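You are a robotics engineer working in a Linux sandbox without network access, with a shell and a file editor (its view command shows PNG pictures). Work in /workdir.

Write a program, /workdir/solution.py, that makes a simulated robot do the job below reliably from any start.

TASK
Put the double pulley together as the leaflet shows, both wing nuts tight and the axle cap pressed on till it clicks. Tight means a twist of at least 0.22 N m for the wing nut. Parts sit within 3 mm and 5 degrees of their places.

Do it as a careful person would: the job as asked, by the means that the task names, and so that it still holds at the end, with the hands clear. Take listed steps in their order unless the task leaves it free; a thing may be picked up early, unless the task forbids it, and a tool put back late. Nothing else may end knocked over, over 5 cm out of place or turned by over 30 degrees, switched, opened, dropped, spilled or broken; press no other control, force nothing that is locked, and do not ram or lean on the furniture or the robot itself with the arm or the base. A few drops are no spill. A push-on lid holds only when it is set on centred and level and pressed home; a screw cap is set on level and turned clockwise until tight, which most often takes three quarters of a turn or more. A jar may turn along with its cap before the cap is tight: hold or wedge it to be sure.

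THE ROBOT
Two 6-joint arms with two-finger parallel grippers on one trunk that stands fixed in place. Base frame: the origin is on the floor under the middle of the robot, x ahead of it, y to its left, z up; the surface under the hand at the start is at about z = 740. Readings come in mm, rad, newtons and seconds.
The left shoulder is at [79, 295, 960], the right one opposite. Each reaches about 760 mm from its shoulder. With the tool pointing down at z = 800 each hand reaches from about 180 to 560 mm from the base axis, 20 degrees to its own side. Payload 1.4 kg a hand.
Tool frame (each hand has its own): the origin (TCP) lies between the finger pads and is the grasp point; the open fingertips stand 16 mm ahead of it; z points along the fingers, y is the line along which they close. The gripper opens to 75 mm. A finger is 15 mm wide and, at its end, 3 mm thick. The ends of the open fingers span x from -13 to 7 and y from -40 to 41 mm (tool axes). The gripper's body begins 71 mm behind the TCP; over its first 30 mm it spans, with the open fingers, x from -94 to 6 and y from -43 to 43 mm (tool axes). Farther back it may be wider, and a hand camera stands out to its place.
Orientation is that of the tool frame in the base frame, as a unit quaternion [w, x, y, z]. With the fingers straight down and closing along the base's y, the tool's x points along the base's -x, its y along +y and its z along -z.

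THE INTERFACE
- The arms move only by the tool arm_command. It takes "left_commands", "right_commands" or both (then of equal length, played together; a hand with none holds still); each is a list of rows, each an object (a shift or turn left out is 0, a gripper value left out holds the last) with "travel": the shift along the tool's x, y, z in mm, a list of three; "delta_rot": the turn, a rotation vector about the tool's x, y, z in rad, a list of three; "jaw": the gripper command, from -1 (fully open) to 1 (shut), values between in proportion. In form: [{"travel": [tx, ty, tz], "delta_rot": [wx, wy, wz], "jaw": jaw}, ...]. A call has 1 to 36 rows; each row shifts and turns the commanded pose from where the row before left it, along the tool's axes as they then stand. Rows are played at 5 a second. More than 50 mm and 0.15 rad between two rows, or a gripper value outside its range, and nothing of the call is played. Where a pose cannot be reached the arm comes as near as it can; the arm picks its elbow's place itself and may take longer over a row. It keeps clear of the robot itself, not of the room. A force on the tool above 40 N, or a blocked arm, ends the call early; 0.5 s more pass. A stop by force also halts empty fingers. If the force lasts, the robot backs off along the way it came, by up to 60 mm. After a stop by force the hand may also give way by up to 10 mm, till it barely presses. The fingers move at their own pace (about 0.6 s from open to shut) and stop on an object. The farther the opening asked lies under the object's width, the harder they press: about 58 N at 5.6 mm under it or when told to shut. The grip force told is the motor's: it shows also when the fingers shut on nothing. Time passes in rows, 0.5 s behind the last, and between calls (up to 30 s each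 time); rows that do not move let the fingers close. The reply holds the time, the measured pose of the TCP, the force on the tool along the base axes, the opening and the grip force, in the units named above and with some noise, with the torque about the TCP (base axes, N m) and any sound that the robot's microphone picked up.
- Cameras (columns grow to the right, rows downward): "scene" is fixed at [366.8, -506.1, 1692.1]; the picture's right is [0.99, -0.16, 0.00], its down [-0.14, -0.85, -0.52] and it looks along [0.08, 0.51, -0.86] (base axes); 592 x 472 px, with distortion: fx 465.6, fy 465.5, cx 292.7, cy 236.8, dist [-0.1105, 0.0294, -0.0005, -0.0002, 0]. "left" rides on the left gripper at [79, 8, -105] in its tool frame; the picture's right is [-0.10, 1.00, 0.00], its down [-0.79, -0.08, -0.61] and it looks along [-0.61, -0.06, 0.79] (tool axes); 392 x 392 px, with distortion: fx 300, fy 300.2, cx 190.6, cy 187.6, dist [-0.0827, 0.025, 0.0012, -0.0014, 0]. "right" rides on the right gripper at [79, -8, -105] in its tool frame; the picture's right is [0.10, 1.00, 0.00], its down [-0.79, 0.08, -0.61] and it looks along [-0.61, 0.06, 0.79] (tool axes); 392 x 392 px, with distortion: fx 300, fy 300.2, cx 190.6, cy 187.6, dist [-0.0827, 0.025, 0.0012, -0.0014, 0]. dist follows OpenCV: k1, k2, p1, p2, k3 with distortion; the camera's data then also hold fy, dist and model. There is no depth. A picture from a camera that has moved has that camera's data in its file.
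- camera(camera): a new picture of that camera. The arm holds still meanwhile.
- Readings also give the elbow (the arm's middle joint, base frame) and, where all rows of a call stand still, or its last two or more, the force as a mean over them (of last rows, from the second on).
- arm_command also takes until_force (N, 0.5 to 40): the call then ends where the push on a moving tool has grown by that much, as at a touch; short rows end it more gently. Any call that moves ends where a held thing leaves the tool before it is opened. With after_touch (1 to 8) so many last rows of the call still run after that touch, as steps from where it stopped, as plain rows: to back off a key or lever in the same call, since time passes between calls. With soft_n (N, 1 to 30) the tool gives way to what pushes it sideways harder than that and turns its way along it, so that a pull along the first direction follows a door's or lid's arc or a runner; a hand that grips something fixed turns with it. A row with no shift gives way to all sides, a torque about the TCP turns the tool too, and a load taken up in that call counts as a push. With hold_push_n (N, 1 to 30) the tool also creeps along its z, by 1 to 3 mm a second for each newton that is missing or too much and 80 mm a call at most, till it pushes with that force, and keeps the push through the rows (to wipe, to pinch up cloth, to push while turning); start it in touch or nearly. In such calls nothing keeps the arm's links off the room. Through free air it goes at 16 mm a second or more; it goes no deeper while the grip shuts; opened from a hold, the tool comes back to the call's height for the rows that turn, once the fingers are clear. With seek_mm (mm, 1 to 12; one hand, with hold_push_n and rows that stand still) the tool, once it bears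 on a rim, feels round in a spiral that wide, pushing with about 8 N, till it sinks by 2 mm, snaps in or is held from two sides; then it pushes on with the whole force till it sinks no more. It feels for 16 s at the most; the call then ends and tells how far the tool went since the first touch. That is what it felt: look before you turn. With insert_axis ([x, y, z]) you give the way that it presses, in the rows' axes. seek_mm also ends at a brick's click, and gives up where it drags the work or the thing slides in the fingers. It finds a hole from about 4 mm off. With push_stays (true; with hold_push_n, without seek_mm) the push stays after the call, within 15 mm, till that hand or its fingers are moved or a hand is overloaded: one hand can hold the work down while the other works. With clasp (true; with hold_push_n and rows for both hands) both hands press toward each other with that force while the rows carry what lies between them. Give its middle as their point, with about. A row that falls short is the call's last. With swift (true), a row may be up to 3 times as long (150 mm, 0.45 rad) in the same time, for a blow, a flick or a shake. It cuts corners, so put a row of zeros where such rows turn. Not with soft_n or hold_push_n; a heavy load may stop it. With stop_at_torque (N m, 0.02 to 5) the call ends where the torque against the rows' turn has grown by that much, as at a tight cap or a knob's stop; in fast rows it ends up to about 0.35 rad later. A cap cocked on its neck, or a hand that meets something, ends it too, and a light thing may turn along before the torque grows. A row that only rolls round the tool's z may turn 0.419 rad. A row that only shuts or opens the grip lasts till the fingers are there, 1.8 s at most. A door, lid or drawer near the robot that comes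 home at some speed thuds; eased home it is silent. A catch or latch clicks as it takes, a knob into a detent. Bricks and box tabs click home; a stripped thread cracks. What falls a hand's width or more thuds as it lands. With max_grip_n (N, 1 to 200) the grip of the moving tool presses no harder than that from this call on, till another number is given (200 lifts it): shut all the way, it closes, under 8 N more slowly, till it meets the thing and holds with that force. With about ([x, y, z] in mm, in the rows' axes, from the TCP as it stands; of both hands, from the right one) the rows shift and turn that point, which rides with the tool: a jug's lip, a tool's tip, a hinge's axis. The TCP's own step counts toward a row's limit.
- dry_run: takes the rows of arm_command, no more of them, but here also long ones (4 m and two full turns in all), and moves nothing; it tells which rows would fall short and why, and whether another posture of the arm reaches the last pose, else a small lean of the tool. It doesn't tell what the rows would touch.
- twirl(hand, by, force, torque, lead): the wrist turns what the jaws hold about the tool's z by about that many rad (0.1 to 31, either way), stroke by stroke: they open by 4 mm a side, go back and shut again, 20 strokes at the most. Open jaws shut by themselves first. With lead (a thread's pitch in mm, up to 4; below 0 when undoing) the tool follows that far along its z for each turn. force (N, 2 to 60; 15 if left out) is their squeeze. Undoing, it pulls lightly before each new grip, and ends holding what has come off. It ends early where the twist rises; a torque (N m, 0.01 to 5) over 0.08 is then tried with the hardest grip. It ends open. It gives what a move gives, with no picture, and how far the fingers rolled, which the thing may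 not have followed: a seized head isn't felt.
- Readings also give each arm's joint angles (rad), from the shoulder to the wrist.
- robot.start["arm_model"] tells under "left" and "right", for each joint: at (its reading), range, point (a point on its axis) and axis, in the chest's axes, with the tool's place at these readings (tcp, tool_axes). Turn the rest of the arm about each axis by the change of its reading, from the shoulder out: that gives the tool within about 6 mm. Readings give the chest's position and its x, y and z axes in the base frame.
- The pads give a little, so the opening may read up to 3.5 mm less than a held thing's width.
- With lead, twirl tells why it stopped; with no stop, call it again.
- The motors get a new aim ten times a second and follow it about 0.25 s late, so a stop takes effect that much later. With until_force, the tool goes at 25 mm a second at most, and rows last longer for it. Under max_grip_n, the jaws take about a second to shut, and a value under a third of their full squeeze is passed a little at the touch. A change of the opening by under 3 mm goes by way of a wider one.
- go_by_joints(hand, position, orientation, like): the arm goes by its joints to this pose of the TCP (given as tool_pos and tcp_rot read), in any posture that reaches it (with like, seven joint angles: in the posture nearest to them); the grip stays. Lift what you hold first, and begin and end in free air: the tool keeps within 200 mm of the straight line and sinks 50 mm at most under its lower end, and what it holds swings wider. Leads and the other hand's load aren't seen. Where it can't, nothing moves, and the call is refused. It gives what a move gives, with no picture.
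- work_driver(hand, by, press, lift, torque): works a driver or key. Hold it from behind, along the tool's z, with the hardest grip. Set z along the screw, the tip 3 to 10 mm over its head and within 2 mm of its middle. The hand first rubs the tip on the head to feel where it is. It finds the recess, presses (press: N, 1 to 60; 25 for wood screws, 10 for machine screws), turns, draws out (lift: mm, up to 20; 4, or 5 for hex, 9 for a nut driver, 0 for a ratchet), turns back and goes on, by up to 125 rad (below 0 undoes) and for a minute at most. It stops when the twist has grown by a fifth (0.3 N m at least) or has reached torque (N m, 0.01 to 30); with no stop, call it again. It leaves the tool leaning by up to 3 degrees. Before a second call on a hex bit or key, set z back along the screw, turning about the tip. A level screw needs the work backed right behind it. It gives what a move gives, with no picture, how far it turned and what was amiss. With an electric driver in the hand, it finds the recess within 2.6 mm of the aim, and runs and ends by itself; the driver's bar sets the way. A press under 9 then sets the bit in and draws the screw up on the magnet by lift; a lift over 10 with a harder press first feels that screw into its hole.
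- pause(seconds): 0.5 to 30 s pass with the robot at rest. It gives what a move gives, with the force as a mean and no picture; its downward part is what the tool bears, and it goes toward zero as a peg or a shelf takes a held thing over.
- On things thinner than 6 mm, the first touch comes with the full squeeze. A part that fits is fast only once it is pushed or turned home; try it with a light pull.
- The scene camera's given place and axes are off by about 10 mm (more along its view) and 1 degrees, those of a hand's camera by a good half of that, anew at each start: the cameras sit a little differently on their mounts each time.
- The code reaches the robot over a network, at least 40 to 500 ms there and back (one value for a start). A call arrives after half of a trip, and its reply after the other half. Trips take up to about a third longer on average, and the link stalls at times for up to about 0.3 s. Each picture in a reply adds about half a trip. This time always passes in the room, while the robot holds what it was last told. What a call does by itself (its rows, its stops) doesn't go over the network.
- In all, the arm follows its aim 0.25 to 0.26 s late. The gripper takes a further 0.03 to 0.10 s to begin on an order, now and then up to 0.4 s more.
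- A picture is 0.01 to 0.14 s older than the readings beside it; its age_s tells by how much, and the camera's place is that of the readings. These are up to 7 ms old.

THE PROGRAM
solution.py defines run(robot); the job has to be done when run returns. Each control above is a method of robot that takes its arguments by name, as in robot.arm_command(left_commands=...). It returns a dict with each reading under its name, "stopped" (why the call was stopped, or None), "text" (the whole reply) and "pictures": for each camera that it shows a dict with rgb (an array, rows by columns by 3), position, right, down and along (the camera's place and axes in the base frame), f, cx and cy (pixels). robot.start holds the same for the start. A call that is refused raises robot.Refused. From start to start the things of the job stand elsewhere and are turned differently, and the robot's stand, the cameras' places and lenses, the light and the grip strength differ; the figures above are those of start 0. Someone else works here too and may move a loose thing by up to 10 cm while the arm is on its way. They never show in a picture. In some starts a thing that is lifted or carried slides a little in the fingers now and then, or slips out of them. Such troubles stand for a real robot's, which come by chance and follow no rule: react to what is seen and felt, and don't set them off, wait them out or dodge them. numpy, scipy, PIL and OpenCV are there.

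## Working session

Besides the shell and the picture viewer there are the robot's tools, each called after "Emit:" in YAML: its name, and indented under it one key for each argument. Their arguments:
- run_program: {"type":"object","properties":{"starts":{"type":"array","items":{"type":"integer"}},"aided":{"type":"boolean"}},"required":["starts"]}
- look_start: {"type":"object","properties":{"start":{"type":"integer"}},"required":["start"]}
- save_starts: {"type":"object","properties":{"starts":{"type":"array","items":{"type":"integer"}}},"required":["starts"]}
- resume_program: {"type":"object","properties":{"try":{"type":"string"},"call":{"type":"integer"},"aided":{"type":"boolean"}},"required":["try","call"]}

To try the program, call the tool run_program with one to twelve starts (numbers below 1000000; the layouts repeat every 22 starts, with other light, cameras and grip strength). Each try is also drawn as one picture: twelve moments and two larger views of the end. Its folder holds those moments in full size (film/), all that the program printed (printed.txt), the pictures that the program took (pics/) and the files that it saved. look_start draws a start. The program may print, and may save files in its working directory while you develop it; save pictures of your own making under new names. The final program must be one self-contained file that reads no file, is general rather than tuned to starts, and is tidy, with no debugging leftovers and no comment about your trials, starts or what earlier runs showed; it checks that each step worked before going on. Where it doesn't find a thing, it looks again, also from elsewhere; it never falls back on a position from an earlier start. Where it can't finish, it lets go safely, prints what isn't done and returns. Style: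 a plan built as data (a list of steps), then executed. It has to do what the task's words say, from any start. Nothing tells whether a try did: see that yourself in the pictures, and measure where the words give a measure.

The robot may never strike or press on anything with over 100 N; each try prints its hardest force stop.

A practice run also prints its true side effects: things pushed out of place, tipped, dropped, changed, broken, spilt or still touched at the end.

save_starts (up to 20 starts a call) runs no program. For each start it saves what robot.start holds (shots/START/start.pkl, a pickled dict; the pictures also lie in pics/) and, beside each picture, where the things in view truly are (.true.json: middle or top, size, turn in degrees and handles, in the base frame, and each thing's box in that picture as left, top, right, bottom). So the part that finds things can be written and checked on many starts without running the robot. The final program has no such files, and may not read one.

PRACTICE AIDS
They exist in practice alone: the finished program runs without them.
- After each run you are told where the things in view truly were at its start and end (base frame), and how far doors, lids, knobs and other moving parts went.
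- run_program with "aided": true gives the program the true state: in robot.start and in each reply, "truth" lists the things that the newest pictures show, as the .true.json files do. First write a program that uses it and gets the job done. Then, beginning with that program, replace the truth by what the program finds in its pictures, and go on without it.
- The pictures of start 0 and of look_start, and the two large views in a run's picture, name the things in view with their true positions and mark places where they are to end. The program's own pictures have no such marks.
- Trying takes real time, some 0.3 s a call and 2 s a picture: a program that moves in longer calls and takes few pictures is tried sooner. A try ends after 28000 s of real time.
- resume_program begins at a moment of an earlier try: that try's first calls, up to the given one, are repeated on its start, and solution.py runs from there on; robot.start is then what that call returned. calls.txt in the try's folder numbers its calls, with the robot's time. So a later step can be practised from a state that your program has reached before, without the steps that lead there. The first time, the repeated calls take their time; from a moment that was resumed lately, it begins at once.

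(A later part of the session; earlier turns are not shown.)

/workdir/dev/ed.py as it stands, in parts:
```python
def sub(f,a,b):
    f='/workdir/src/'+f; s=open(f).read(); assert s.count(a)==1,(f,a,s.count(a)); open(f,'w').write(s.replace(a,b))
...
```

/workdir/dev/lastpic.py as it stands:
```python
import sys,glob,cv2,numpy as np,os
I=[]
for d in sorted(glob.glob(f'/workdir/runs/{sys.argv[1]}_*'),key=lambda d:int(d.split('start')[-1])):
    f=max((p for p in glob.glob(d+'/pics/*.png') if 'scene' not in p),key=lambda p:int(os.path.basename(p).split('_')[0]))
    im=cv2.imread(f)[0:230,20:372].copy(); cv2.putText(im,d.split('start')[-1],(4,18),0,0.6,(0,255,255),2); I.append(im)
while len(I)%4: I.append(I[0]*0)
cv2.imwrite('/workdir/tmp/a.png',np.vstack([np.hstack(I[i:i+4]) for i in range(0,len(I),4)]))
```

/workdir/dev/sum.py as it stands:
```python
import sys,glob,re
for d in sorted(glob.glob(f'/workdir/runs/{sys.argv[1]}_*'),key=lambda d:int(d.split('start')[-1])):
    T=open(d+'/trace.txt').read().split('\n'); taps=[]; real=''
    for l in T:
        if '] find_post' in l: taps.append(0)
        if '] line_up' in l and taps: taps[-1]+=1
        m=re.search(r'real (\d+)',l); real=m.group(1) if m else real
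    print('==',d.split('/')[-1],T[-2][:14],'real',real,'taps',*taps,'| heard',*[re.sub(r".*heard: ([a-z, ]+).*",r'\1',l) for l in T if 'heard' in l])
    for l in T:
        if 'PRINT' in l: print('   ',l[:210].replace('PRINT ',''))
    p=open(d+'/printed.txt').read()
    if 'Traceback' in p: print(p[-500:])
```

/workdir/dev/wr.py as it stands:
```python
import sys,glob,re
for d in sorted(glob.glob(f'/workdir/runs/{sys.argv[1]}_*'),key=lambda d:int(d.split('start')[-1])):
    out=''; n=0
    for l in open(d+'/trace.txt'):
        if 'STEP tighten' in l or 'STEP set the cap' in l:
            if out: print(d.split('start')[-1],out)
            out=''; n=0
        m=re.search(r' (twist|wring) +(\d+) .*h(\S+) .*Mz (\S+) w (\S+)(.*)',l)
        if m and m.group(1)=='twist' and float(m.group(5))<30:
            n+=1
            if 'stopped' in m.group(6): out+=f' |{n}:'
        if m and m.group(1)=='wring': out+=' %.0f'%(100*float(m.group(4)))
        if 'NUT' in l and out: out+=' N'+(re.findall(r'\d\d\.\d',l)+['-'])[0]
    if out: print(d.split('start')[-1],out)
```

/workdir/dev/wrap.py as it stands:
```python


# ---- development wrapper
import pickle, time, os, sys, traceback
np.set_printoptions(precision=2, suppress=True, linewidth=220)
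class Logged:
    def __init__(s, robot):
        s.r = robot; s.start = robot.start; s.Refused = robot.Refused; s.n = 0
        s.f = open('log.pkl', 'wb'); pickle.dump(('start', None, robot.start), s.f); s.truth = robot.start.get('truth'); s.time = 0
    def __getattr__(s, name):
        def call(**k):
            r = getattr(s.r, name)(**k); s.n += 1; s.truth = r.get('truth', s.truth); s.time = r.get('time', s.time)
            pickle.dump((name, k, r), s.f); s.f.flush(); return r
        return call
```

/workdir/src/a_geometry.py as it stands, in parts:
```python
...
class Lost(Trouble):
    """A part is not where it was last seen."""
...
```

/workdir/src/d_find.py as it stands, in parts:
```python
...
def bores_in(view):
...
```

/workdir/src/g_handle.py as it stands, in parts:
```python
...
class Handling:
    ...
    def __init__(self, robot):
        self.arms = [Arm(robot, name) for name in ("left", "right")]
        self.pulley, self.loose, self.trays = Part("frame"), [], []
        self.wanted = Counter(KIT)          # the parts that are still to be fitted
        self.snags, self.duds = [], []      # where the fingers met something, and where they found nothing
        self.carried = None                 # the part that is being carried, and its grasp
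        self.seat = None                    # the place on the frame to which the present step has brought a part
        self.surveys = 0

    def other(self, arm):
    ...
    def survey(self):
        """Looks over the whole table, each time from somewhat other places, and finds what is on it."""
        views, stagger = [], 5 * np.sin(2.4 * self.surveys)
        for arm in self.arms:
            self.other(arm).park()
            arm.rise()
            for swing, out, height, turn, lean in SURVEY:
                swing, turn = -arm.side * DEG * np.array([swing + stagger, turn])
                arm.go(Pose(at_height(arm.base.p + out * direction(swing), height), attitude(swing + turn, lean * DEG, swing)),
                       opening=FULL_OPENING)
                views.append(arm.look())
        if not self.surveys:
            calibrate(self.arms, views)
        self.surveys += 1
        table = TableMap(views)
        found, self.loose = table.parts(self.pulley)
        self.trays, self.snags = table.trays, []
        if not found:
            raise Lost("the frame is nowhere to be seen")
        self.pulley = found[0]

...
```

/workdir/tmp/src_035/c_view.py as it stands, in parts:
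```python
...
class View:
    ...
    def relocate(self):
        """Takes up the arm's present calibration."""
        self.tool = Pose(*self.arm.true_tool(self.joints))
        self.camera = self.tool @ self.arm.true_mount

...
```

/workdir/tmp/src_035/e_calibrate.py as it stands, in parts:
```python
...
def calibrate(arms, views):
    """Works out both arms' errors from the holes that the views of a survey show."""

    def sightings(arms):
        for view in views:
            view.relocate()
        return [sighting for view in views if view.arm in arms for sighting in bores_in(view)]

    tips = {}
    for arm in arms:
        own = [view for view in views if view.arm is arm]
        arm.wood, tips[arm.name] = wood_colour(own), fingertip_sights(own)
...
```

```bash
cd /workdir; cat dev/full.py dev/mk.sh; cat dev/hooks.py 2>/dev/null | head -80; ls dev
```

```text
_run=run
def run(robot):
    global ROBOT
    ROBOT=Logged(robot); _run(ROBOT)
#!/bin/bash
cd /workdir
cat src/*.py dev/wrap.py dev/hooks.py $1 > solution.py; python -m pyflakes solution.py 2>/dev/null | grep -v "imported but unused\|redefinition"; python -m py_compile solution.py

START=int(os.getcwd().split('start')[-1].split('_')[0])
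KIND={'pulley frame':'frame','brass spacer':'spacer','pulley wheel':'wheel','axle cap':'cap','wing nut':'wing nut','eye plate':'eye plate','cheek plate':'cheek plate'}
TRACE=open('trace.txt','w'); ROBOT=None
def tr(*a): print(f'[{ROBOT.n} {ROBOT.time:.0f}s]',*a,file=TRACE,flush=True)
def truepose(t):
    p=Pose(at_height(t['centre'],t['foot_top_z'][0]),spin(2,t['yaw']*DEG))
    return p@Pose([7.5,0,0]) if t['name']=='eye plate' else p
def _overlay(v,solids,pose,covers,name,k=2):
    im=cv2.resize(v.rgb,None,fx=k,fy=k,interpolation=cv2.INTER_CUBIC); P,N=visible_edges(v,solids,pose,covers)
    for u in (v.pixels(P)+.5)*k-.5: cv2.circle(im,(int(u[0]*16),int(u[1]*16)),14,(0,255,0),-1,cv2.LINE_AA,4)
    cv2.imwrite(name+'.jpg',im[:,:,::-1],[1,85])
_fit=fit_outline; os.makedirs('ov',exist_ok=True)
def fit_outline(views,solids,pose,reach=4.0,turn=0.0,rise=0.0,covers=()):
    p,s=_fit(views,solids,pose,reach,turn,rise,covers)
    if reach==0.6: tr('   sits s=%.2f'%s); _overlay(views[0],solids,p,covers,f'ov/{ROBOT.n:04d}_sits')
    return p,s
def _log(view,part,p0,p,s,covers,tag):
    tr('   fit',part.kind,p.p,'%.1f'%np.degrees(p.yaw),'d',p.p-p0.p,'%.1f'%np.degrees(wrapped(p.yaw-p0.yaw)),'s=%.2f'%s,tag)
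    _overlay(view,part.solids,p,covers,f'ov/{ROBOT.n:04d}_{part.kind.replace(" ","")}')
_bo=best_outline
def best_outline(view,part,guesses,reach,rise=0.0,covers=()):
    p,s=_bo(view,part,guesses,reach,rise,covers)
    if reach!=4: _log(view,part,guesses[len(guesses)//2],p,s,covers,{2:'WIDE'}.get(reach,''))
    return p,s
_play=Arm.play
def _p(a,aims,opening=None,**o):
    try: return _play(a,aims,opening,**o)
    finally:
        r=a.reply; P=a.pose
        tr('     ',a.name[0],[f.name for f in traceback.extract_stack(limit=8) if f.name not in('move','shift','go','g','set_jaws','_p')][-1],len(aims),P.p,'h%.1f'%np.degrees(P.heading),'lag',a.read_pose().p-a.aim.p,'F',a.force,'Mz',r[a.name+'_moment'][2],'w',a.opening,(r['stopped'] or '')[:110],[l[:200] for l in r['text'].split('\n') if 'reach' in l or 'heard' in l] or '')
Arm.play=_p
def traced(cls,*names):
    for n in names:
        def w(f=getattr(cls,n),n=n):
            def g(s,*a,**k):
                tr(n,*[x.kind if isinstance(x,Part) else f'{x.arm.name} held {x.held.p} lean {np.degrees(np.arccos(-x.held.R[2,2])):.0f} cost {x.cost:.2f}' if isinstance(x,Grasp) else x for x in a if not isinstance(x,(Pose,View,Arm)) and not callable(x)])
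                return f(s,*a,**k)
            return g
        setattr(cls,n,w())
def _pp(p): return (p.kind,p.pose.p,p.pose.R,[(x.circles,x.bottom,x.top,x.hole) for x in p.fitted],p.merit)
def save(job,name):
    d=dict(name=name,parts=[_pp(p) for p in [job.pulley]+job.loose if p.pose],trays=[(t.pose.p,t.pose.R) for t in job.trays],arms=[(a.scores,a.aim.p,a.aim.R,a.reading_bias,a.parked,a.wood) for a in job.arms],wanted=dict(job.wanted),seat=job.seat and (job.seat.p,job.seat.R),duds=job.duds,surveys=job.surveys)
    pickle.dump(d,open(f'ck_{ROBOT.n}.pkl','wb')); tr('CHECKPOINT',name)
def load(job,path):
    d=pickle.load(open(glob.glob('/workdir/runs/'+path)[0],'rb'))
    job.pulley,*job.loose=[Part(k,Pose(p,R),[Solid(*x) for x in f],*(m or [0.7])) for k,p,R,f,*m in d['parts']]; job.trays=[Tray(Pose(p,R)) for p,R in d['trays']]; job.surveys=d.get('surveys',1)
    job.wanted=Counter(d.get('wanted',KIT)); job.duds=d.get('duds',[]); job.seat=d.get('seat') and Pose(*d['seat'])
    for a,(sc,p,R,b,pk,w) in zip(job.arms,d['arms']): a.set_errors(sc); a.aim=Pose(p,R); a.reading_bias=b; a.parked=pk; a.wood=w
import glob
traced(Handling,'pick_up','put_down','line_up','find_post','slide_down','free_hands')
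traced(Assembly,'hold_ring','wring'); traced(Arm,'feel_round')
def tt(): tr('TRUTH',[(t['name'][:9],t['centre'][:2],t['yaw'],t['foot_top_z']) for t in ROBOT.truth or [] if apart(t['centre'],WORK_SPOT)<100])
_sn=Assembly.see_nut
def see_nut(s,a,p):
    r=_sn(s,a,p); tr('NUT',r and (r[0],round(np.degrees(r[1])))); tt(); return r
Assembly.see_nut=see_nut
_sv=Handling.survey
def survey(s):
    try: _sv(s)
    finally:
        tr('SURVEY',*[f'{p.kind} {p.pose.p.round().astype(int)} {np.degrees(p.pose.yaw):.0f} m{p.merit:.2f};' for p in [s.pulley]+s.loose if p.pose]); save(s,'survey')
Handling.survey=survey
_co=carry_out; T0=time.time()
def carry_out(job,step):
    tr('STEP',step.text); ok=_co(job,step); tt(); save(job,f'{step.text} {ok} real {time.time()-T0:.0f}'); return ok
_print=print
def print(*a,**k):
    _print(*a,**k)
    if 'file' not in k: tr('PRINT',*a); tt()
b1.py
b2.py
b3.py
b4.py
b5.py
b6.py
base0.py
c1.py
c2.py
c3.py
c4.py
c5.py
c6.py
cap1.py
cases.py
cov.py
cov2.py
dims.py
dims2.py
dims3.py
drift.py
e1.py
e2.py
e3.py
e4.py
ed.py
f1.py
f2.py
far.py
far2.py
full.py
g1.py
g2.py
g3.py
g4.py
h1.py
h2.py
h3.py
hooks.py
k1.py
k2.py
lastpic.py
lay.py
ld.py
m.py
mk.sh
mont.py
n1.py
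n2.py
n3.py
n4.py
n5.py
p1.py
pl2.py
pl3.py
plates.py
q1.py
r1.py
reach.py
s1.py
s10.py
s2.py
s3.py
s4.py
s5.py
s6.py
s7.py
s8.py
s9.py
show.sh
sum.py
sync.py
t1.py
t2.py
t3.py
t4.py
taps.py
txt.py
vis0.py
w1.py
w2.py
w3.py
w4.py
w5.py
w6.py
wr.py
wrap.py
x1.py
x10.py
x11.py
x12.py
x13.py
x2.py
x3.py
x4.py
x5.py
x6.py
x7.py
x8.py
x9.py
xbase.py
z1.py
z2.py
```

```bash
cd /workdir; cat > tmp/e.py <<'EOF'
exec(open('/workdir/dev/ed.py').read())
sub('e_calibrate.py','''    def sightings(arms):
        for view in views:
            view.relocate()
        return [sighting for view in views if view.arm in arms for sighting in bores_in(view)]
''','''    def sightings(arms):
        for view in views:
            view.relocate()
        found = [sighting for view in views if view.arm in arms for sighting in bores_in(view)]
        if len(found) < 2:
            raise Lost("no parts are to be seen")
        return found
''')
sub('g_handle.py','''        self.surveys = 0
''','''        self.surveys, self.calibrated = 0, False
''')
sub('g_handle.py','''        if not self.surveys:
            calibrate(self.arms, views)
        self.surveys += 1
''','''        self.surveys += 1
        if not self.calibrated:
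            calibrate(self.arms, views)
            self.calibrated = True
''')
EOF
python tmp/e.py; sed -i "s/job.surveys=d.get('surveys',1)/job.surveys=d.get('surveys',1); job.calibrated=True/" dev/hooks.py; dev/mk.sh dev/full.py; rm -rf tmp/src_036; cp -r src tmp/src_036; df -h /workdir | tail -1; du -sh runs
```

```text
/dev/vda        252G   11G   72G  13% /
7.9G	runs
```

Emit:
run_program:
  starts: [74,75,76,77,78,79,80,81,82,83,84,85]

```text
start 74: the program ran to its end; ended at 1379 s after 720 calls; force stops 0; side effects: none; picture: runs/036_start74/film.png
truly, at the start (base frame, mm): pulley frame middle [417.0, 67.0, 766.0], turned 76.0 degrees; pulley wheel middle [344.0, -113.0, 746.0], turned 167.0 degrees; cheek plate middle [548.0, 334.0, 760.0], turned -76.0 degrees; eye plate middle [446.0, 309.0, 760.0], turned -76.0 degrees; brass spacer middle [502.0, 3.0, 747.0], turned 69.0 degrees; brass spacer middle [510.0, -81.0, 747.0], turned -130.0 degrees; pulley wheel middle [617.0, -347.0, 750.0], turned 134.0 degrees; brass spacer middle [328.0, 20.0, 747.0], turned 29.0 degrees; brass spacer middle [512.0, -243.0, 751.0], turned -40.0 degrees; wing nut middle [518.0, 60.0, 750.0], turned 168.0 degrees; wing nut middle [332.0, -240.0, 750.0], turned -115.0 degrees; axle cap middle [429.0, -327.0, 751.0], turned -128.0 degrees; plate tray middle [501.0, 317.0, 749.0], turned -76.0 degrees; wheel tray middle [537.0, -286.0, 747.0], turned -82.0 degrees
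truly, at the end (base frame, mm): pulley frame middle [306.0, 0.0, 766.0], turned 86.0 degrees; pulley wheel middle [306.0, 0.0, 750.0], turned -147.0 degrees; cheek plate middle [306.0, 0.0, 778.0], turned -94.0 degrees; eye plate middle [307.0, 8.0, 760.0], turned -94.0 degrees; brass spacer middle [303.0, -50.0, 769.0], turned -161.0 degrees; pulley wheel middle [306.0, 0.0, 768.0], turned 157.0 degrees; brass spacer middle [303.0, -50.0, 751.0], turned 59.0 degrees; wing nut middle [302.0, -50.0, 790.0], turned 27.0 degrees; wing nut middle [310.0, 50.0, 790.0], turned 143.0 degrees; axle cap middle [306.0, 0.0, 789.0], turned -141.0 degrees; plate tray middle [501.0, 317.0, 749.0], turned -76.0 degrees; wheel tray middle [538.0, -284.0, 747.0], turned -82.0 degrees; blue tray middle [413.0, 833.0, 755.0], turned -90.0 degrees
Trying to put an upper spacer on the first post: the spacer is not where it was.
The pulley is put together, its wing nuts are tight and its cap has clicked.

start 75: the program ran to its end; ended at 1441 s after 754 calls; force stops 0; side effects: none; picture: runs/036_start75/film.png
truly, at the start (base frame, mm): pulley frame middle [611.0, 23.0, 766.0], turned -172.0 degrees; pulley wheel middle [476.0, -112.0, 746.0], turned -108.0 degrees; cheek plate middle [542.0, 289.0, 760.0], turned -96.0 degrees; eye plate middle [438.0, 301.0, 760.0], turned -96.0 degrees; brass spacer middle [574.0, -61.0, 747.0], turned -165.0 degrees; brass spacer middle [638.0, -89.0, 747.0], turned 83.0 degrees; pulley wheel middle [285.0, -292.0, 746.0], turned -5.0 degrees; brass spacer middle [469.0, 21.0, 747.0], turned -141.0 degrees; wing nut middle [258.0, -227.0, 750.0], turned 5.0 degrees; wing nut middle [623.0, -230.0, 754.0],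 turned -121.0 degrees; axle cap middle [399.0, -277.0, 752.0], turned -22.0 degrees; wheel tray middle [518.0, -297.0, 747.0], turned -90.0 degrees; plate tray middle [492.0, 290.0, 749.0], turned -96.0 degrees
truly, at the end (base frame, mm): pulley frame middle [298.0, -1.0, 766.0], turned 91.0 degrees; cheek plate middle [299.0, -1.0, 778.0], turned 91.0 degrees; eye plate middle [299.0, -8.0, 760.0], turned 91.0 degrees; wing nut middle [299.0, -51.0, 790.0], turned -30.0 degrees; wing nut middle [298.0, 49.0, 790.0], turned 145.0 degrees; axle cap middle [298.0, -1.0, 788.0], turned -23.0 degrees; plate tray middle [492.0, 290.0, 749.0], turned -96.0 degrees; wheel tray middle [518.0, -297.0, 747.0], turned -90.0 degrees
Trying to stand the frame between the arms: a part has slipped out of the fingers.
The pulley is put together, its wing nuts are tight and its cap has clicked.

start 76: the program ran to its end; ended at 1508 s after 738 calls; force stops 0; side effects: none; picture: runs/036_start76/film.png
truly, at the start (base frame, mm): pulley frame middle [613.0, -49.0, 766.0], turned 54.0 degrees; pulley wheel middle [350.0, -198.0, 746.0], turned -4.0 degrees; cheek plate middle [561.0, 195.0, 760.0], turned -104.0 degrees; eye plate middle [460.0, 222.0, 760.0], turned -104.0 degrees; brass spacer middle [704.0, -475.0, 747.0], turned 147.0 degrees; brass spacer middle [406.0, -312.0, 751.0], turned 68.0 degrees; pulley wheel middle [446.0, -186.0, 746.0], turned 16.0 degrees; brass spacer middle [563.0, -177.0, 747.0], turned 157.0 degrees; brass spacer middle [627.0, -182.0, 747.0], turned -86.0 degrees; wing nut middle [489.0, -46.0, 750.0], turned 148.0 degrees; wing nut middle [431.0, -40.0, 750.0], turned 113.0 degrees; axle cap middle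 [411.0, -529.0, 747.0], turned -48.0 degrees; plate tray middle [512.0, 203.0, 749.0], turned -104.0 degrees; wheel tray middle [518.0, -347.0, 747.0], turned -90.0 degrees
truly, at the end (base frame, mm): pulley frame middle [298.0, 2.0, 766.0], turned 84.0 degrees; cheek plate middle [297.0, 1.0, 778.0], turned 84.0 degrees; eye plate middle [298.0, 9.0, 760.0], turned -96.0 degrees; pulley wheel middle [298.0, 2.0, 768.0], turned -39.0 degrees; wing nut middle [292.0, -48.0, 790.0], turned 135.0 degrees; wing nut middle [303.0, 51.0, 790.0], turned -8.0 degrees; axle cap middle [298.0, 1.0, 789.0], turned -23.0 degrees; blue tray middle [413.0, 733.0, 755.0], turned -90.0 degrees; wheel tray middle [518.0, -345.0, 747.0], turned -91.0 degrees; plate tray middle [512.0, 203.0, 749.0], turned -104.0 degrees
Trying to start a wing nut on the second post: the wing nut is not where it was.
The pulley is put together, its wing nuts are tight and its cap has clicked.

start 77: the program ran to its end; ended at 1248 s after 608 calls; force stops 0; side effects: none; picture: runs/036_start77/film.png
truly, at the start (base frame, mm): pulley frame middle [655.0, -128.0, 766.0], turned 97.0 degrees; pulley wheel middle [563.0, -26.0, 746.0], turned 5.0 degrees; cheek plate middle [539.0, 230.0, 760.0], turned -84.0 degrees; eye plate middle [435.0, 221.0, 760.0], turned -84.0 degrees; brass spacer middle [333.0, -125.0, 747.0], turned 134.0 degrees; brass spacer middle [537.0, -116.0, 747.0], turned -107.0 degrees; pulley wheel middle [499.0, -268.0, 750.0], turned -49.0 degrees; brass spacer middle [412.0, -434.0, 751.0], turned 104.0 degrees; brass spacer middle [484.0, -152.0, 747.0], turned -55.0 degrees; wing nut middle [406.0, -102.0, 750.0], turned 83.0 degrees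; wing nut middle [409.0, -214.0, 750.0], turned -25.0 degrees; axle cap middle [556.0, -175.0, 747.0], turned -80.0 degrees; plate tray middle [490.0, 221.0, 749.0], turned -84.0 degrees; wheel tray middle [503.0, -354.0, 747.0], turned -88.0 degrees
truly, at the end (base frame, mm): pulley frame middle [295.0, 1.0, 766.0], turned 86.0 degrees; pulley wheel middle [295.0, 1.0, 750.0], turned 72.0 degrees; cheek plate middle [295.0, 0.0, 778.0], turned 87.0 degrees; eye plate middle [296.0, 8.0, 760.0], turned -93.0 degrees; pulley wheel middle [295.0, 1.0, 768.0], turned 16.0 degrees; wing nut middle [298.0, 51.0, 790.0], turned -30.0 degrees; wing nut middle [292.0, -49.0, 790.0], turned 133.0 degrees; axle cap middle [295.0, 1.0, 788.0], turned 4.0 degrees; wheel tray middle [505.0, -352.0, 747.0], turned -89.0 degrees; blue tray middle [413.0, 733.0, 755.0], turned -90.0 degrees; plate tray middle [490.0, 221.0, 749.0], turned -84.0 degrees
The pulley is put together, its wing nuts are tight and its cap has clicked.

start 78: the program ran to its end; ended at 1504 s after 684 calls; force stops 0; side effects: none; picture: runs/036_start78/film.png
truly, at the start (base frame, mm): pulley frame middle [410.0, 89.0, 766.0], turned 55.0 degrees; pulley wheel middle [574.0, 152.0, 746.0], turned 90.0 degrees; cheek plate middle [607.0, 364.0, 760.0], turned -114.0 degrees; eye plate middle [512.0, 408.0, 760.0], turned -114.0 degrees; brass spacer middle [732.0, -155.0, 747.0], turned -143.0 degrees; brass spacer middle [444.0, -350.0, 747.0], turned -27.0 degrees; pulley wheel middle [656.0, -43.0, 746.0], turned 81.0 degrees; brass spacer middle [652.0, 66.0, 747.0], turned -160.0 degrees; brass spacer middle [580.0, 98.0, 747.0], turned -78.0 degrees; wing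 nut middle [515.0, -303.0, 754.0], turned -180.0 degrees; wing nut middle [544.0, -168.0, 754.0], turned 174.0 degrees; axle cap middle [543.0, -357.0, 747.0], turned 68.0 degrees; wheel tray middle [568.0, -197.0, 747.0], turned -90.0 degrees; plate tray middle [560.0, 380.0, 749.0], turned -114.0 degrees
truly, at the end (base frame, mm): pulley frame middle [304.0, 2.0, 766.0], turned 84.0 degrees; pulley wheel middle [304.0, 1.0, 750.0], turned 94.0 degrees; cheek plate middle [304.0, 1.0, 778.0], turned 84.0 degrees; eye plate middle [303.0, -6.0, 760.0], turned 85.0 degrees; pulley wheel middle [304.0, 2.0, 768.0], turned 127.0 degrees; wing nut middle [309.0, 51.0, 790.0], turned 161.0 degrees; wing nut middle [299.0, -48.0, 790.0], turned 149.0 degrees; axle cap middle [304.0, 2.0, 788.0], turned 116.0 degrees; plate tray middle [560.0, 380.0, 749.0], turned -114.0 degrees
The pulley is put together, its wing nuts are tight and its cap has clicked.

start 79: the program ran to its end; ended at 1175 s after 632 calls; force stops 0; side effects: none; picture: runs/036_start79/film.png
truly, at the start (base frame, mm): pulley frame middle [621.0, -10.0, 766.0], turned 12.0 degrees; pulley wheel middle [304.0, -400.0, 746.0], turned 45.0 degrees; cheek plate middle [549.0, 202.0, 760.0], turned -88.0 degrees; eye plate middle [444.0, 199.0, 760.0], turned -88.0 degrees; brass spacer middle [606.0, -427.0, 751.0], turned 139.0 degrees; brass spacer middle [444.0, -395.0, 751.0], turned 35.0 degrees; pulley wheel middle [517.0, -438.0, 750.0], turned -78.0 degrees; brass spacer middle [670.0, -234.0, 747.0], turned -101.0 degrees; brass spacer middle [428.0, -190.0, 747.0], turned 141.0 degrees; wing nut middle [460.0, -447.0, 754.0], turned -86.0 degrees; wing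 nut middle [613.0, -184.0, 750.0], turned 116.0 degrees; axle cap middle [429.0, -315.0, 751.0], turned 68.0 degrees; plate tray middle [499.0, 196.0, 749.0], turned -88.0 degrees; wheel tray middle [518.0, -347.0, 747.0], turned -90.0 degrees
truly, at the end (base frame, mm): pulley frame middle [297.0, 1.0, 766.0], turned 89.0 degrees; pulley wheel middle [297.0, 0.0, 750.0], turned 175.0 degrees; cheek plate middle [298.0, 1.0, 778.0], turned 89.0 degrees; eye plate middle [298.0, 8.0, 760.0], turned -90.0 degrees; pulley wheel middle [297.0, 1.0, 768.0], turned 11.0 degrees; wing nut middle [298.0, 51.0, 790.0], turned -29.0 degrees; wing nut middle [297.0, -49.0, 790.0], turned 148.0 degrees; axle cap middle [297.0, 1.0, 788.0], turned 65.0 degrees; blue tray middle [413.0, 733.0, 755.0], turned -90.0 degrees; wheel tray middle [520.0, -352.0, 747.0], turned -89.0 degrees; plate tray middle [499.0, 196.0, 749.0], turned -88.0 degrees
The pulley is put together, its wing nuts are tight and its cap has clicked.

start 80: the program ran to its end; ended at 1268 s after 637 calls; force stops 0; side effects: none; picture: runs/036_start80/film.png
truly, at the start (base frame, mm): pulley frame middle [357.0, -109.0, 766.0], turned -176.0 degrees; pulley wheel middle [509.0, -370.0, 750.0], turned -50.0 degrees; cheek plate middle [535.0, 248.0, 760.0], turned -94.0 degrees; eye plate middle [430.0, 256.0, 760.0], turned -94.0 degrees; brass spacer middle [642.0, -150.0, 747.0], turned -81.0 degrees; brass spacer middle [642.0, -52.0, 747.0], turned -51.0 degrees; pulley wheel middle [433.0, -352.0, 750.0], turned -96.0 degrees; brass spacer middle [591.0, -44.0, 747.0], turned 26.0 degrees; brass spacer middle [617.0, -416.0, 751.0], turned -99.0 degrees; wing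 nut middle [542.0, 20.0, 750.0], turned -110.0 degrees; wing nut middle [524.0, -218.0, 750.0], turned -164.0 degrees; axle cap middle [499.0, -9.0, 747.0], turned -21.0 degrees; plate tray middle [484.0, 247.0, 749.0], turned -94.0 degrees; wheel tray middle [520.0, -392.0, 747.0], turned -105.0 degrees
truly, at the end (base frame, mm): pulley frame middle [301.0, 0.0, 766.0], turned -98.0 degrees; pulley wheel middle [301.0, 0.0, 768.0], turned -47.0 degrees; cheek plate middle [301.0, -1.0, 778.0], turned 82.0 degrees; eye plate middle [300.0, -8.0, 760.0], turned 82.0 degrees; wing nut middle [308.0, 49.0, 790.0], turned 144.0 degrees; axle cap middle [301.0, 0.0, 789.0], turned 42.0 degrees; wheel tray middle [521.0, -391.0, 747.0], turned -105.0 degrees; blue tray middle [413.0, 733.0, 755.0], turned -90.0 degrees; plate tray middle [484.0, 247.0, 749.0], turned -94.0 degrees
The pulley is put together, its wing nuts are tight and its cap has clicked.

start 81: the program ran to its end; ended at 1151 s after 591 calls; force stops 0; side effects: none; picture: runs/036_start81/film.png
truly, at the start (base frame, mm): pulley frame middle [594.0, -17.0, 766.0], turned -55.0 degrees; pulley wheel middle [426.0, -147.0, 746.0], turned -171.0 degrees; cheek plate middle [537.0, 249.0, 760.0], turned -101.0 degrees; eye plate middle [434.0, 270.0, 760.0], turned -101.0 degrees; brass spacer middle [539.0, -345.0, 751.0], turned -101.0 degrees; brass spacer middle [561.0, -404.0, 751.0], turned -130.0 degrees; pulley wheel middle [467.0, -356.0, 750.0], turned 63.0 degrees; brass spacer middle [570.0, -464.0, 747.0], turned -59.0 degrees; brass spacer middle [247.0, -261.0, 747.0], turned -130.0 degrees; wing nut middle [586.0, -125.0, 750.0], turned -101.0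 degrees; wing nut middle [662.0, -401.0, 750.0], turned -55.0 degrees; axle cap middle [415.0, -12.0, 747.0], turned 180.0 degrees; plate tray middle [487.0, 254.0, 749.0], turned -101.0 degrees; wheel tray middle [518.0, -297.0, 747.0], turned -90.0 degrees
truly, at the end (base frame, mm): pulley frame middle [301.0, 0.0, 766.0], turned -92.0 degrees; cheek plate middle [301.0, -1.0, 778.0], turned 88.0 degrees; eye plate middle [301.0, -8.0, 760.0], turned 89.0 degrees; wing nut middle [302.0, 50.0, 790.0], turned 144.0 degrees; wing nut middle [299.0, -50.0, 790.0], turned -50.0 degrees; axle cap middle [301.0, 0.0, 789.0], turned 138.0 degrees; wheel tray middle [516.0, -296.0, 747.0], turned -90.0 degrees; blue tray middle [413.0, 783.0, 755.0], turned -90.0 degrees; plate tray middle [487.0, 254.0, 749.0], turned -101.0 degrees
The pulley is put together, its wing nuts are tight and its cap has clicked.

start 82: the program ran to its end; ended at 1161 s after 620 calls; force stops 0; side effects: none; picture: runs/036_start82/film.png
truly, at the start (base frame, mm): pulley frame middle [356.0, 24.0, 766.0], turned -130.0 degrees; pulley wheel middle [651.0, 105.0, 746.0], turned -160.0 degrees; cheek plate middle [558.0, 336.0, 760.0], turned -73.0 degrees; eye plate middle [457.0, 307.0, 760.0], turned -73.0 degrees; brass spacer middle [573.0, 77.0, 747.0], turned -84.0 degrees; brass spacer middle [460.0, -52.0, 747.0], turned -34.0 degrees; pulley wheel middle [425.0, -294.0, 750.0], turned 26.0 degrees; brass spacer middle [501.0, -203.0, 751.0], turned -53.0 degrees; brass spacer middle [523.0, -403.0, 747.0], turned -10.0 degrees; wing nut middle [467.0, 109.0, 750.0], turned -114.0 degrees; wing nut middle [576.0, 1.0, 750.0], turned 29.0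 degrees; axle cap middle [526.0, -338.0, 751.0], turned 30.0 degrees; plate tray middle [512.0, 318.0, 749.0], turned -73.0 degrees; wheel tray middle [518.0, -247.0, 747.0], turned -90.0 degrees
truly, at the end (base frame, mm): pulley frame middle [299.0, 0.0, 766.0], turned -86.0 degrees; pulley wheel middle [299.0, 0.0, 768.0], turned -133.0 degrees; cheek plate middle [300.0, 0.0, 778.0], turned -86.0 degrees; eye plate middle [299.0, 7.0, 760.0], turned -85.0 degrees; brass spacer middle [303.0, -50.0, 751.0], turned -62.0 degrees; pulley wheel middle [299.0, -1.0, 750.0], turned 98.0 degrees; brass spacer middle [303.0, -50.0, 769.0], turned -60.0 degrees; wing nut middle [303.0, -50.0, 790.0], turned -135.0 degrees; wing nut middle [296.0, 49.0, 790.0], turned -33.0 degrees; axle cap middle [299.0, 0.0, 788.0], turned -26.0 degrees; plate tray middle [512.0, 318.0, 749.0], turned -73.0 degrees; wheel tray middle [518.0, -245.0, 747.0], turned -90.0 degrees
The pulley is put together, its wing nuts are tight and its cap has clicked.

start 83: the program ran to its end; ended at 1514 s after 861 calls; force stops 0; side effects: none; picture: runs/036_start83/film.png
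truly, at the start (base frame, mm): pulley frame middle [336.0, 63.0, 766.0], turned 6.0 degrees; pulley wheel middle [617.0, -182.0, 750.0], turned 54.0 degrees; cheek plate middle [555.0, 325.0, 760.0], turned -88.0 degrees; eye plate middle [450.0, 323.0, 760.0], turned -88.0 degrees; brass spacer middle [471.0, -42.0, 747.0], turned 133.0 degrees; brass spacer middle [458.0, 2.0, 747.0], turned -44.0 degrees; pulley wheel middle [363.0, -69.0, 746.0], turned 159.0 degrees; brass spacer middle [721.0, -197.0, 747.0], turned -108.0 degrees; brass spacer middle [556.0, -36.0, 747.0], turned -102.0 degrees; wing nut middle [476.0, 84.0, 750.0], turned -147.0 degrees; wing nut middle [450.0, -225.0, 754.0], turned 91.0 degrees; axle cap middle [676.0, -355.0, 747.0], turned -163.0 degrees; plate tray middle [505.0, 319.0, 749.0], turned -88.0 degrees; wheel tray middle [518.0, -247.0, 747.0], turned -90.0 degrees
truly, at the end (base frame, mm): pulley frame middle [307.0, -2.0, 766.0], turned 88.0 degrees; cheek plate middle [307.0, -2.0, 778.0], turned 89.0 degrees; eye plate middle [307.0, 6.0, 760.0], turned -91.0 degrees; wing nut middle [305.0, -52.0, 790.0], turned 46.0 degrees; wing nut middle [308.0, 48.0, 790.0], turned -42.0 degrees; axle cap middle [307.0, -2.0, 788.0], turned -153.0 degrees; plate tray middle [505.0, 319.0, 749.0], turned -88.0 degrees; wheel tray middle [521.0, -248.0, 747.0], turned -90.0 degrees; blue tray middle [413.0, 833.0, 755.0], turned -90.0 degrees
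Trying to tighten the second wing nut: the wing nut is not down on the plate.
Trying to set the cap on the axle: the cap is not where it was.
The pulley is put together, its wing nuts are tight and its cap has clicked.

start 84: the program ran to its end; ended at 1534 s after 766 calls; force stops 0; side effects: none; picture: runs/036_start84/film.png
truly, at the start (base frame, mm): pulley frame middle [317.0, 7.0, 766.0], turned 54.0 degrees; pulley wheel middle [433.0, -222.0, 750.0], turned -166.0 degrees; cheek plate middle [559.0, 391.0, 760.0], turned -84.0 degrees; eye plate middle [454.0, 382.0, 760.0], turned -84.0 degrees; brass spacer middle [335.0, -268.0, 747.0], turned -29.0 degrees; brass spacer middle [611.0, -219.0, 751.0], turned -73.0 degrees; pulley wheel middle [676.0, -230.0, 746.0], turned -51.0 degrees; brass spacer middle [657.0, -22.0, 747.0], turned 42.0 degrees; brass spacer middle [685.0, -81.0, 747.0], turned -77.0 degrees; wing nut middle [389.0, 131.0, 750.0], turned 44.0 degrees; wing nut middle [411.0, -370.0, 750.0], turned -111.0 degrees; axle cap middle [571.0, -60.0, 747.0], turned 9.0 degrees; plate tray middle [510.0, 382.0, 749.0], turned -84.0 degrees; wheel tray middle [518.0, -197.0, 747.0], turned -90.0 degrees
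truly, at the end (base frame, mm): pulley frame middle [301.0, 6.0, 766.0], turned 85.0 degrees; pulley wheel middle [301.0, 6.0, 750.0], turned -112.0 degrees; cheek plate middle [301.0, 5.0, 778.0], turned 85.0 degrees; eye plate middle [302.0, 13.0, 760.0], turned -95.0 degrees; pulley wheel middle [301.0, 5.0, 768.0], turned -66.0 degrees; wing nut middle [306.0, 55.0, 790.0], turned -125.0 degrees; wing nut middle [297.0, -44.0, 790.0], turned 141.0 degrees; axle cap middle [301.0, 6.0, 788.0], turned -75.0 degrees; plate tray middle [510.0, 382.0, 749.0], turned -84.0 degrees; wheel tray middle [517.0, -197.0, 747.0], turned -90.0 degrees
Trying to put an upper spacer on the second post: the fingers did not close on the spacer.
The pulley is put together, its wing nuts are tight and its cap has clicked.

start 85: the program ran to its end; ended at 1174 s after 645 calls; force stops 0; side effects: none; picture: runs/036_start85/film.png
truly, at the start (base frame, mm): pulley frame middle [417.0, -25.0, 766.0], turned -143.0 degrees; pulley wheel middle [716.0, -312.0, 746.0], turned 27.0 degrees; cheek plate middle [567.0, 210.0, 760.0], turned -101.0 degrees; eye plate middle [464.0, 232.0, 760.0], turned -101.0 degrees; brass spacer middle [650.0, -54.0, 747.0], turned -66.0 degrees; brass spacer middle [435.0, -125.0, 747.0], turned -158.0 degrees; pulley wheel middle [479.0, -206.0, 750.0], turned -114.0 degrees; brass spacer middle [379.0, -315.0, 747.0], turned 162.0 degrees; brass spacer middle [603.0, 12.0, 747.0], turned 11.0 degrees; wing nut middle [657.0, -10.0, 750.0], turned -149.0 degrees; wing nut middle [415.0, -382.0, 754.0], turned -172.0 degrees; axle cap middle [647.0, -441.0, 747.0], turned 129.0 degrees; plate tray middle [517.0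, 216.0, 749.0], turned -101.0 degrees; wheel tray middle [518.0, -297.0, 747.0], turned -90.0 degrees
truly, at the end (base frame, mm): pulley frame middle [301.0, -2.0, 766.0], turned -94.0 degrees; cheek plate middle [301.0, -2.0, 778.0], turned 86.0 degrees; eye plate middle [301.0, -10.0, 760.0], turned 86.0 degrees; wing nut middle [297.0, -52.0, 790.0], turned 150.0 degrees; wing nut middle [305.0, 48.0, 790.0], turned 147.0 degrees; axle cap middle [301.0, -2.0, 788.0], turned 177.0 degrees; wheel tray middle [519.0, -297.0, 747.0], turned -90.0 degrees; plate tray middle [517.0, 216.0, 749.0], turned -101.0 degrees
The pulley is put together, its wing nuts are tight and its cap has clicked.
```

```bash
cd /workdir; python dev/sum.py 036 2>&1 | cut -c1-260; python dev/wr.py 036 2>&1 | cut -c1-260; python dev/lastpic.py 036; cat dev/show.sh
```

```text
== 036_start74 [720 1379s] TR real 2900 taps 1 1 1 1 1 1 1 1 1 1 1 | heard snap
    [275 488s] Trying to put an upper spacer on the first post: the spacer is not where it was.
    [720 1379s] The pulley is put together, its wing nuts are tight and its cap has clicked.
== 036_start75 [754 1441s] TR real 3124 taps 1 1 1 1 1 1 1 1 1 1 1 | heard snap
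    [102 189s] Trying to stand the frame between the arms: a part has slipped out of the fingers.
    [754 1441s] The pulley is put together, its wing nuts are tight and its cap has clicked.
== 036_start76 [738 1508s] TR real 3132 taps 2 1 1 1 1 1 1 1 1 5 1 | heard snap
    [400 761s] Trying to start a wing nut on the second post: the wing nut is not where it was.
    [738 1508s] The pulley is put together, its wing nuts are tight and its cap has clicked.
== 036_start77 [608 1248s] TR real 2695 taps 1 1 2 1 1 1 1 1 1 1 1 | heard snap
    [608 1248s] The pulley is put together, its wing nuts are tight and its cap has clicked.
== 036_start78 [684 1504s] TR real 3111 taps 1 1 1 1 1 1 1 1 5 1 1 | heard snap
    [684 1504s] The pulley is put together, its wing nuts are tight and its cap has clicked.
== 036_start79 [632 1175s] TR real 2705 taps 1 1 1 1 1 1 1 1 1 1 1 | heard snap
    [632 1175s] The pulley is put together, its wing nuts are tight and its cap has clicked.
== 036_start80 [637 1268s] TR real 2871 taps 1 1 1 1 1 1 1 1 1 2 1 | heard snap
    [637 1268s] The pulley is put together, its wing nuts are tight and its cap has clicked.
== 036_start81 [591 1151s] TR real 2626 taps 1 1 1 1 1 1 1 1 1 1 1 | heard snap
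    [591 1151s] The pulley is put together, its wing nuts are tight and its cap has clicked.
== 036_start82 [620 1161s] TR real 2515 taps 1 1 1 1 1 1 1 1 1 1 1 | heard snap
    [620 1161s] The pulley is put together, its wing nuts are tight and its cap has clicked.
== 036_start83 [861 1514s] TR real 2977 taps 1 1 1 1 1 1 1 1 1 1 1 | heard snap
    [574 1096s] Trying to tighten the second wing nut: the wing nut is not down on the plate.
    [712 1298s] Trying to set the cap on the axle: the cap is not where it was.
    [861 1514s] The pulley is put together, its wing nuts are tight and its cap has clicked.
== 036_start84 [766 1534s] TR real 3068 taps 1 1 1 1 1 1 1 1 1 1 2 | heard snap
    [297 543s] Trying to put an upper spacer on the second post: the fingers did not close on the spacer.
    [766 1534s] The pulley is put together, its wing nuts are tight and its cap has clicked.
== 036_start85 [645 1174s] TR real 2633 taps 1 1 1 1 1 1 1 1 1 1 1 | heard snap
    [645 1174s] The pulley is put together, its wing nuts are tight and its cap has clicked.
74  |13: -4 17 6 12 20 26 27 27 33 30 31 31 31 34 36 N40.0
74  |13: -5 20 24 28 30 27 33 28 32 N41.0
75  |13: -2 20 24 22 27 27 40 30 30 0 30 34 30 36 N40.0
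75  |13: 0 23 24 21 28 24 26 31 32 30 36 N41.0
76  |13: 2 21 24 36 38 N41.0
76  |13: -2 20 19 26 26 34 28 29 -1 28 30 31 34 39 N40.0
77  |13: -5 18 24 25 23 29 25 29 32 29 33 N40.0
77  |13: 1 19 34 20 24 35 24 23 27 31 29 34 35 N40.0
78  |12: 0 23 22 26 30 30 32 31 34 N40.0
78  |13: -3 19 21 44 33 N41.0
79  |12: -3 17 24 22 38 27 31 4 35 27 36 N40.0
79  |13: -1 16 30 25 22 29 40 33 N40.0
80  |12: 3 17 23 27 31 34 44 N40.0
80  |13: -1 19 29 21 26 24 34 33 N41.0
81  |13: 0 18 21 24 31 30 28 28 30 32 36 N40.0
81  |13: -2 22 26 25 34 24 45 N40.0
82  |13: -4 19 17 23 14 20 27 27 33 29 31 33 35 N40.0
82  |13: -1 20 23 27 24 28 31 31 37 34 N40.0
83  |13: 0 25 28 25 31 31 33 34 N40.0
83  |13: -6 24 34 25 41 N43.0 N41.0 1 18 36 24 20 12 25 30 45 26 36 N41.0
84  |12: 3 21 24 27 28 31 32 33 N41.0
84  |13: -1 19 29 25 18 23 25 28 37 33 N40.0
85  |12: 1 20 38 27 25 30 36 28 36 N40.0
85  |13: -2 22 24 23 32 27 29 32 34 N40.0
show () 
{ 
    awk -v a=$2 -v b=$3 '{n=substr($1,2)+0} n>=a&&n<=b' runs/${R:-018}_start$1/trace.txt | sed -E 's/ +/ /g; s/ [0-9]+s\]/]/' | cut -c1-${4:-130}
}
```

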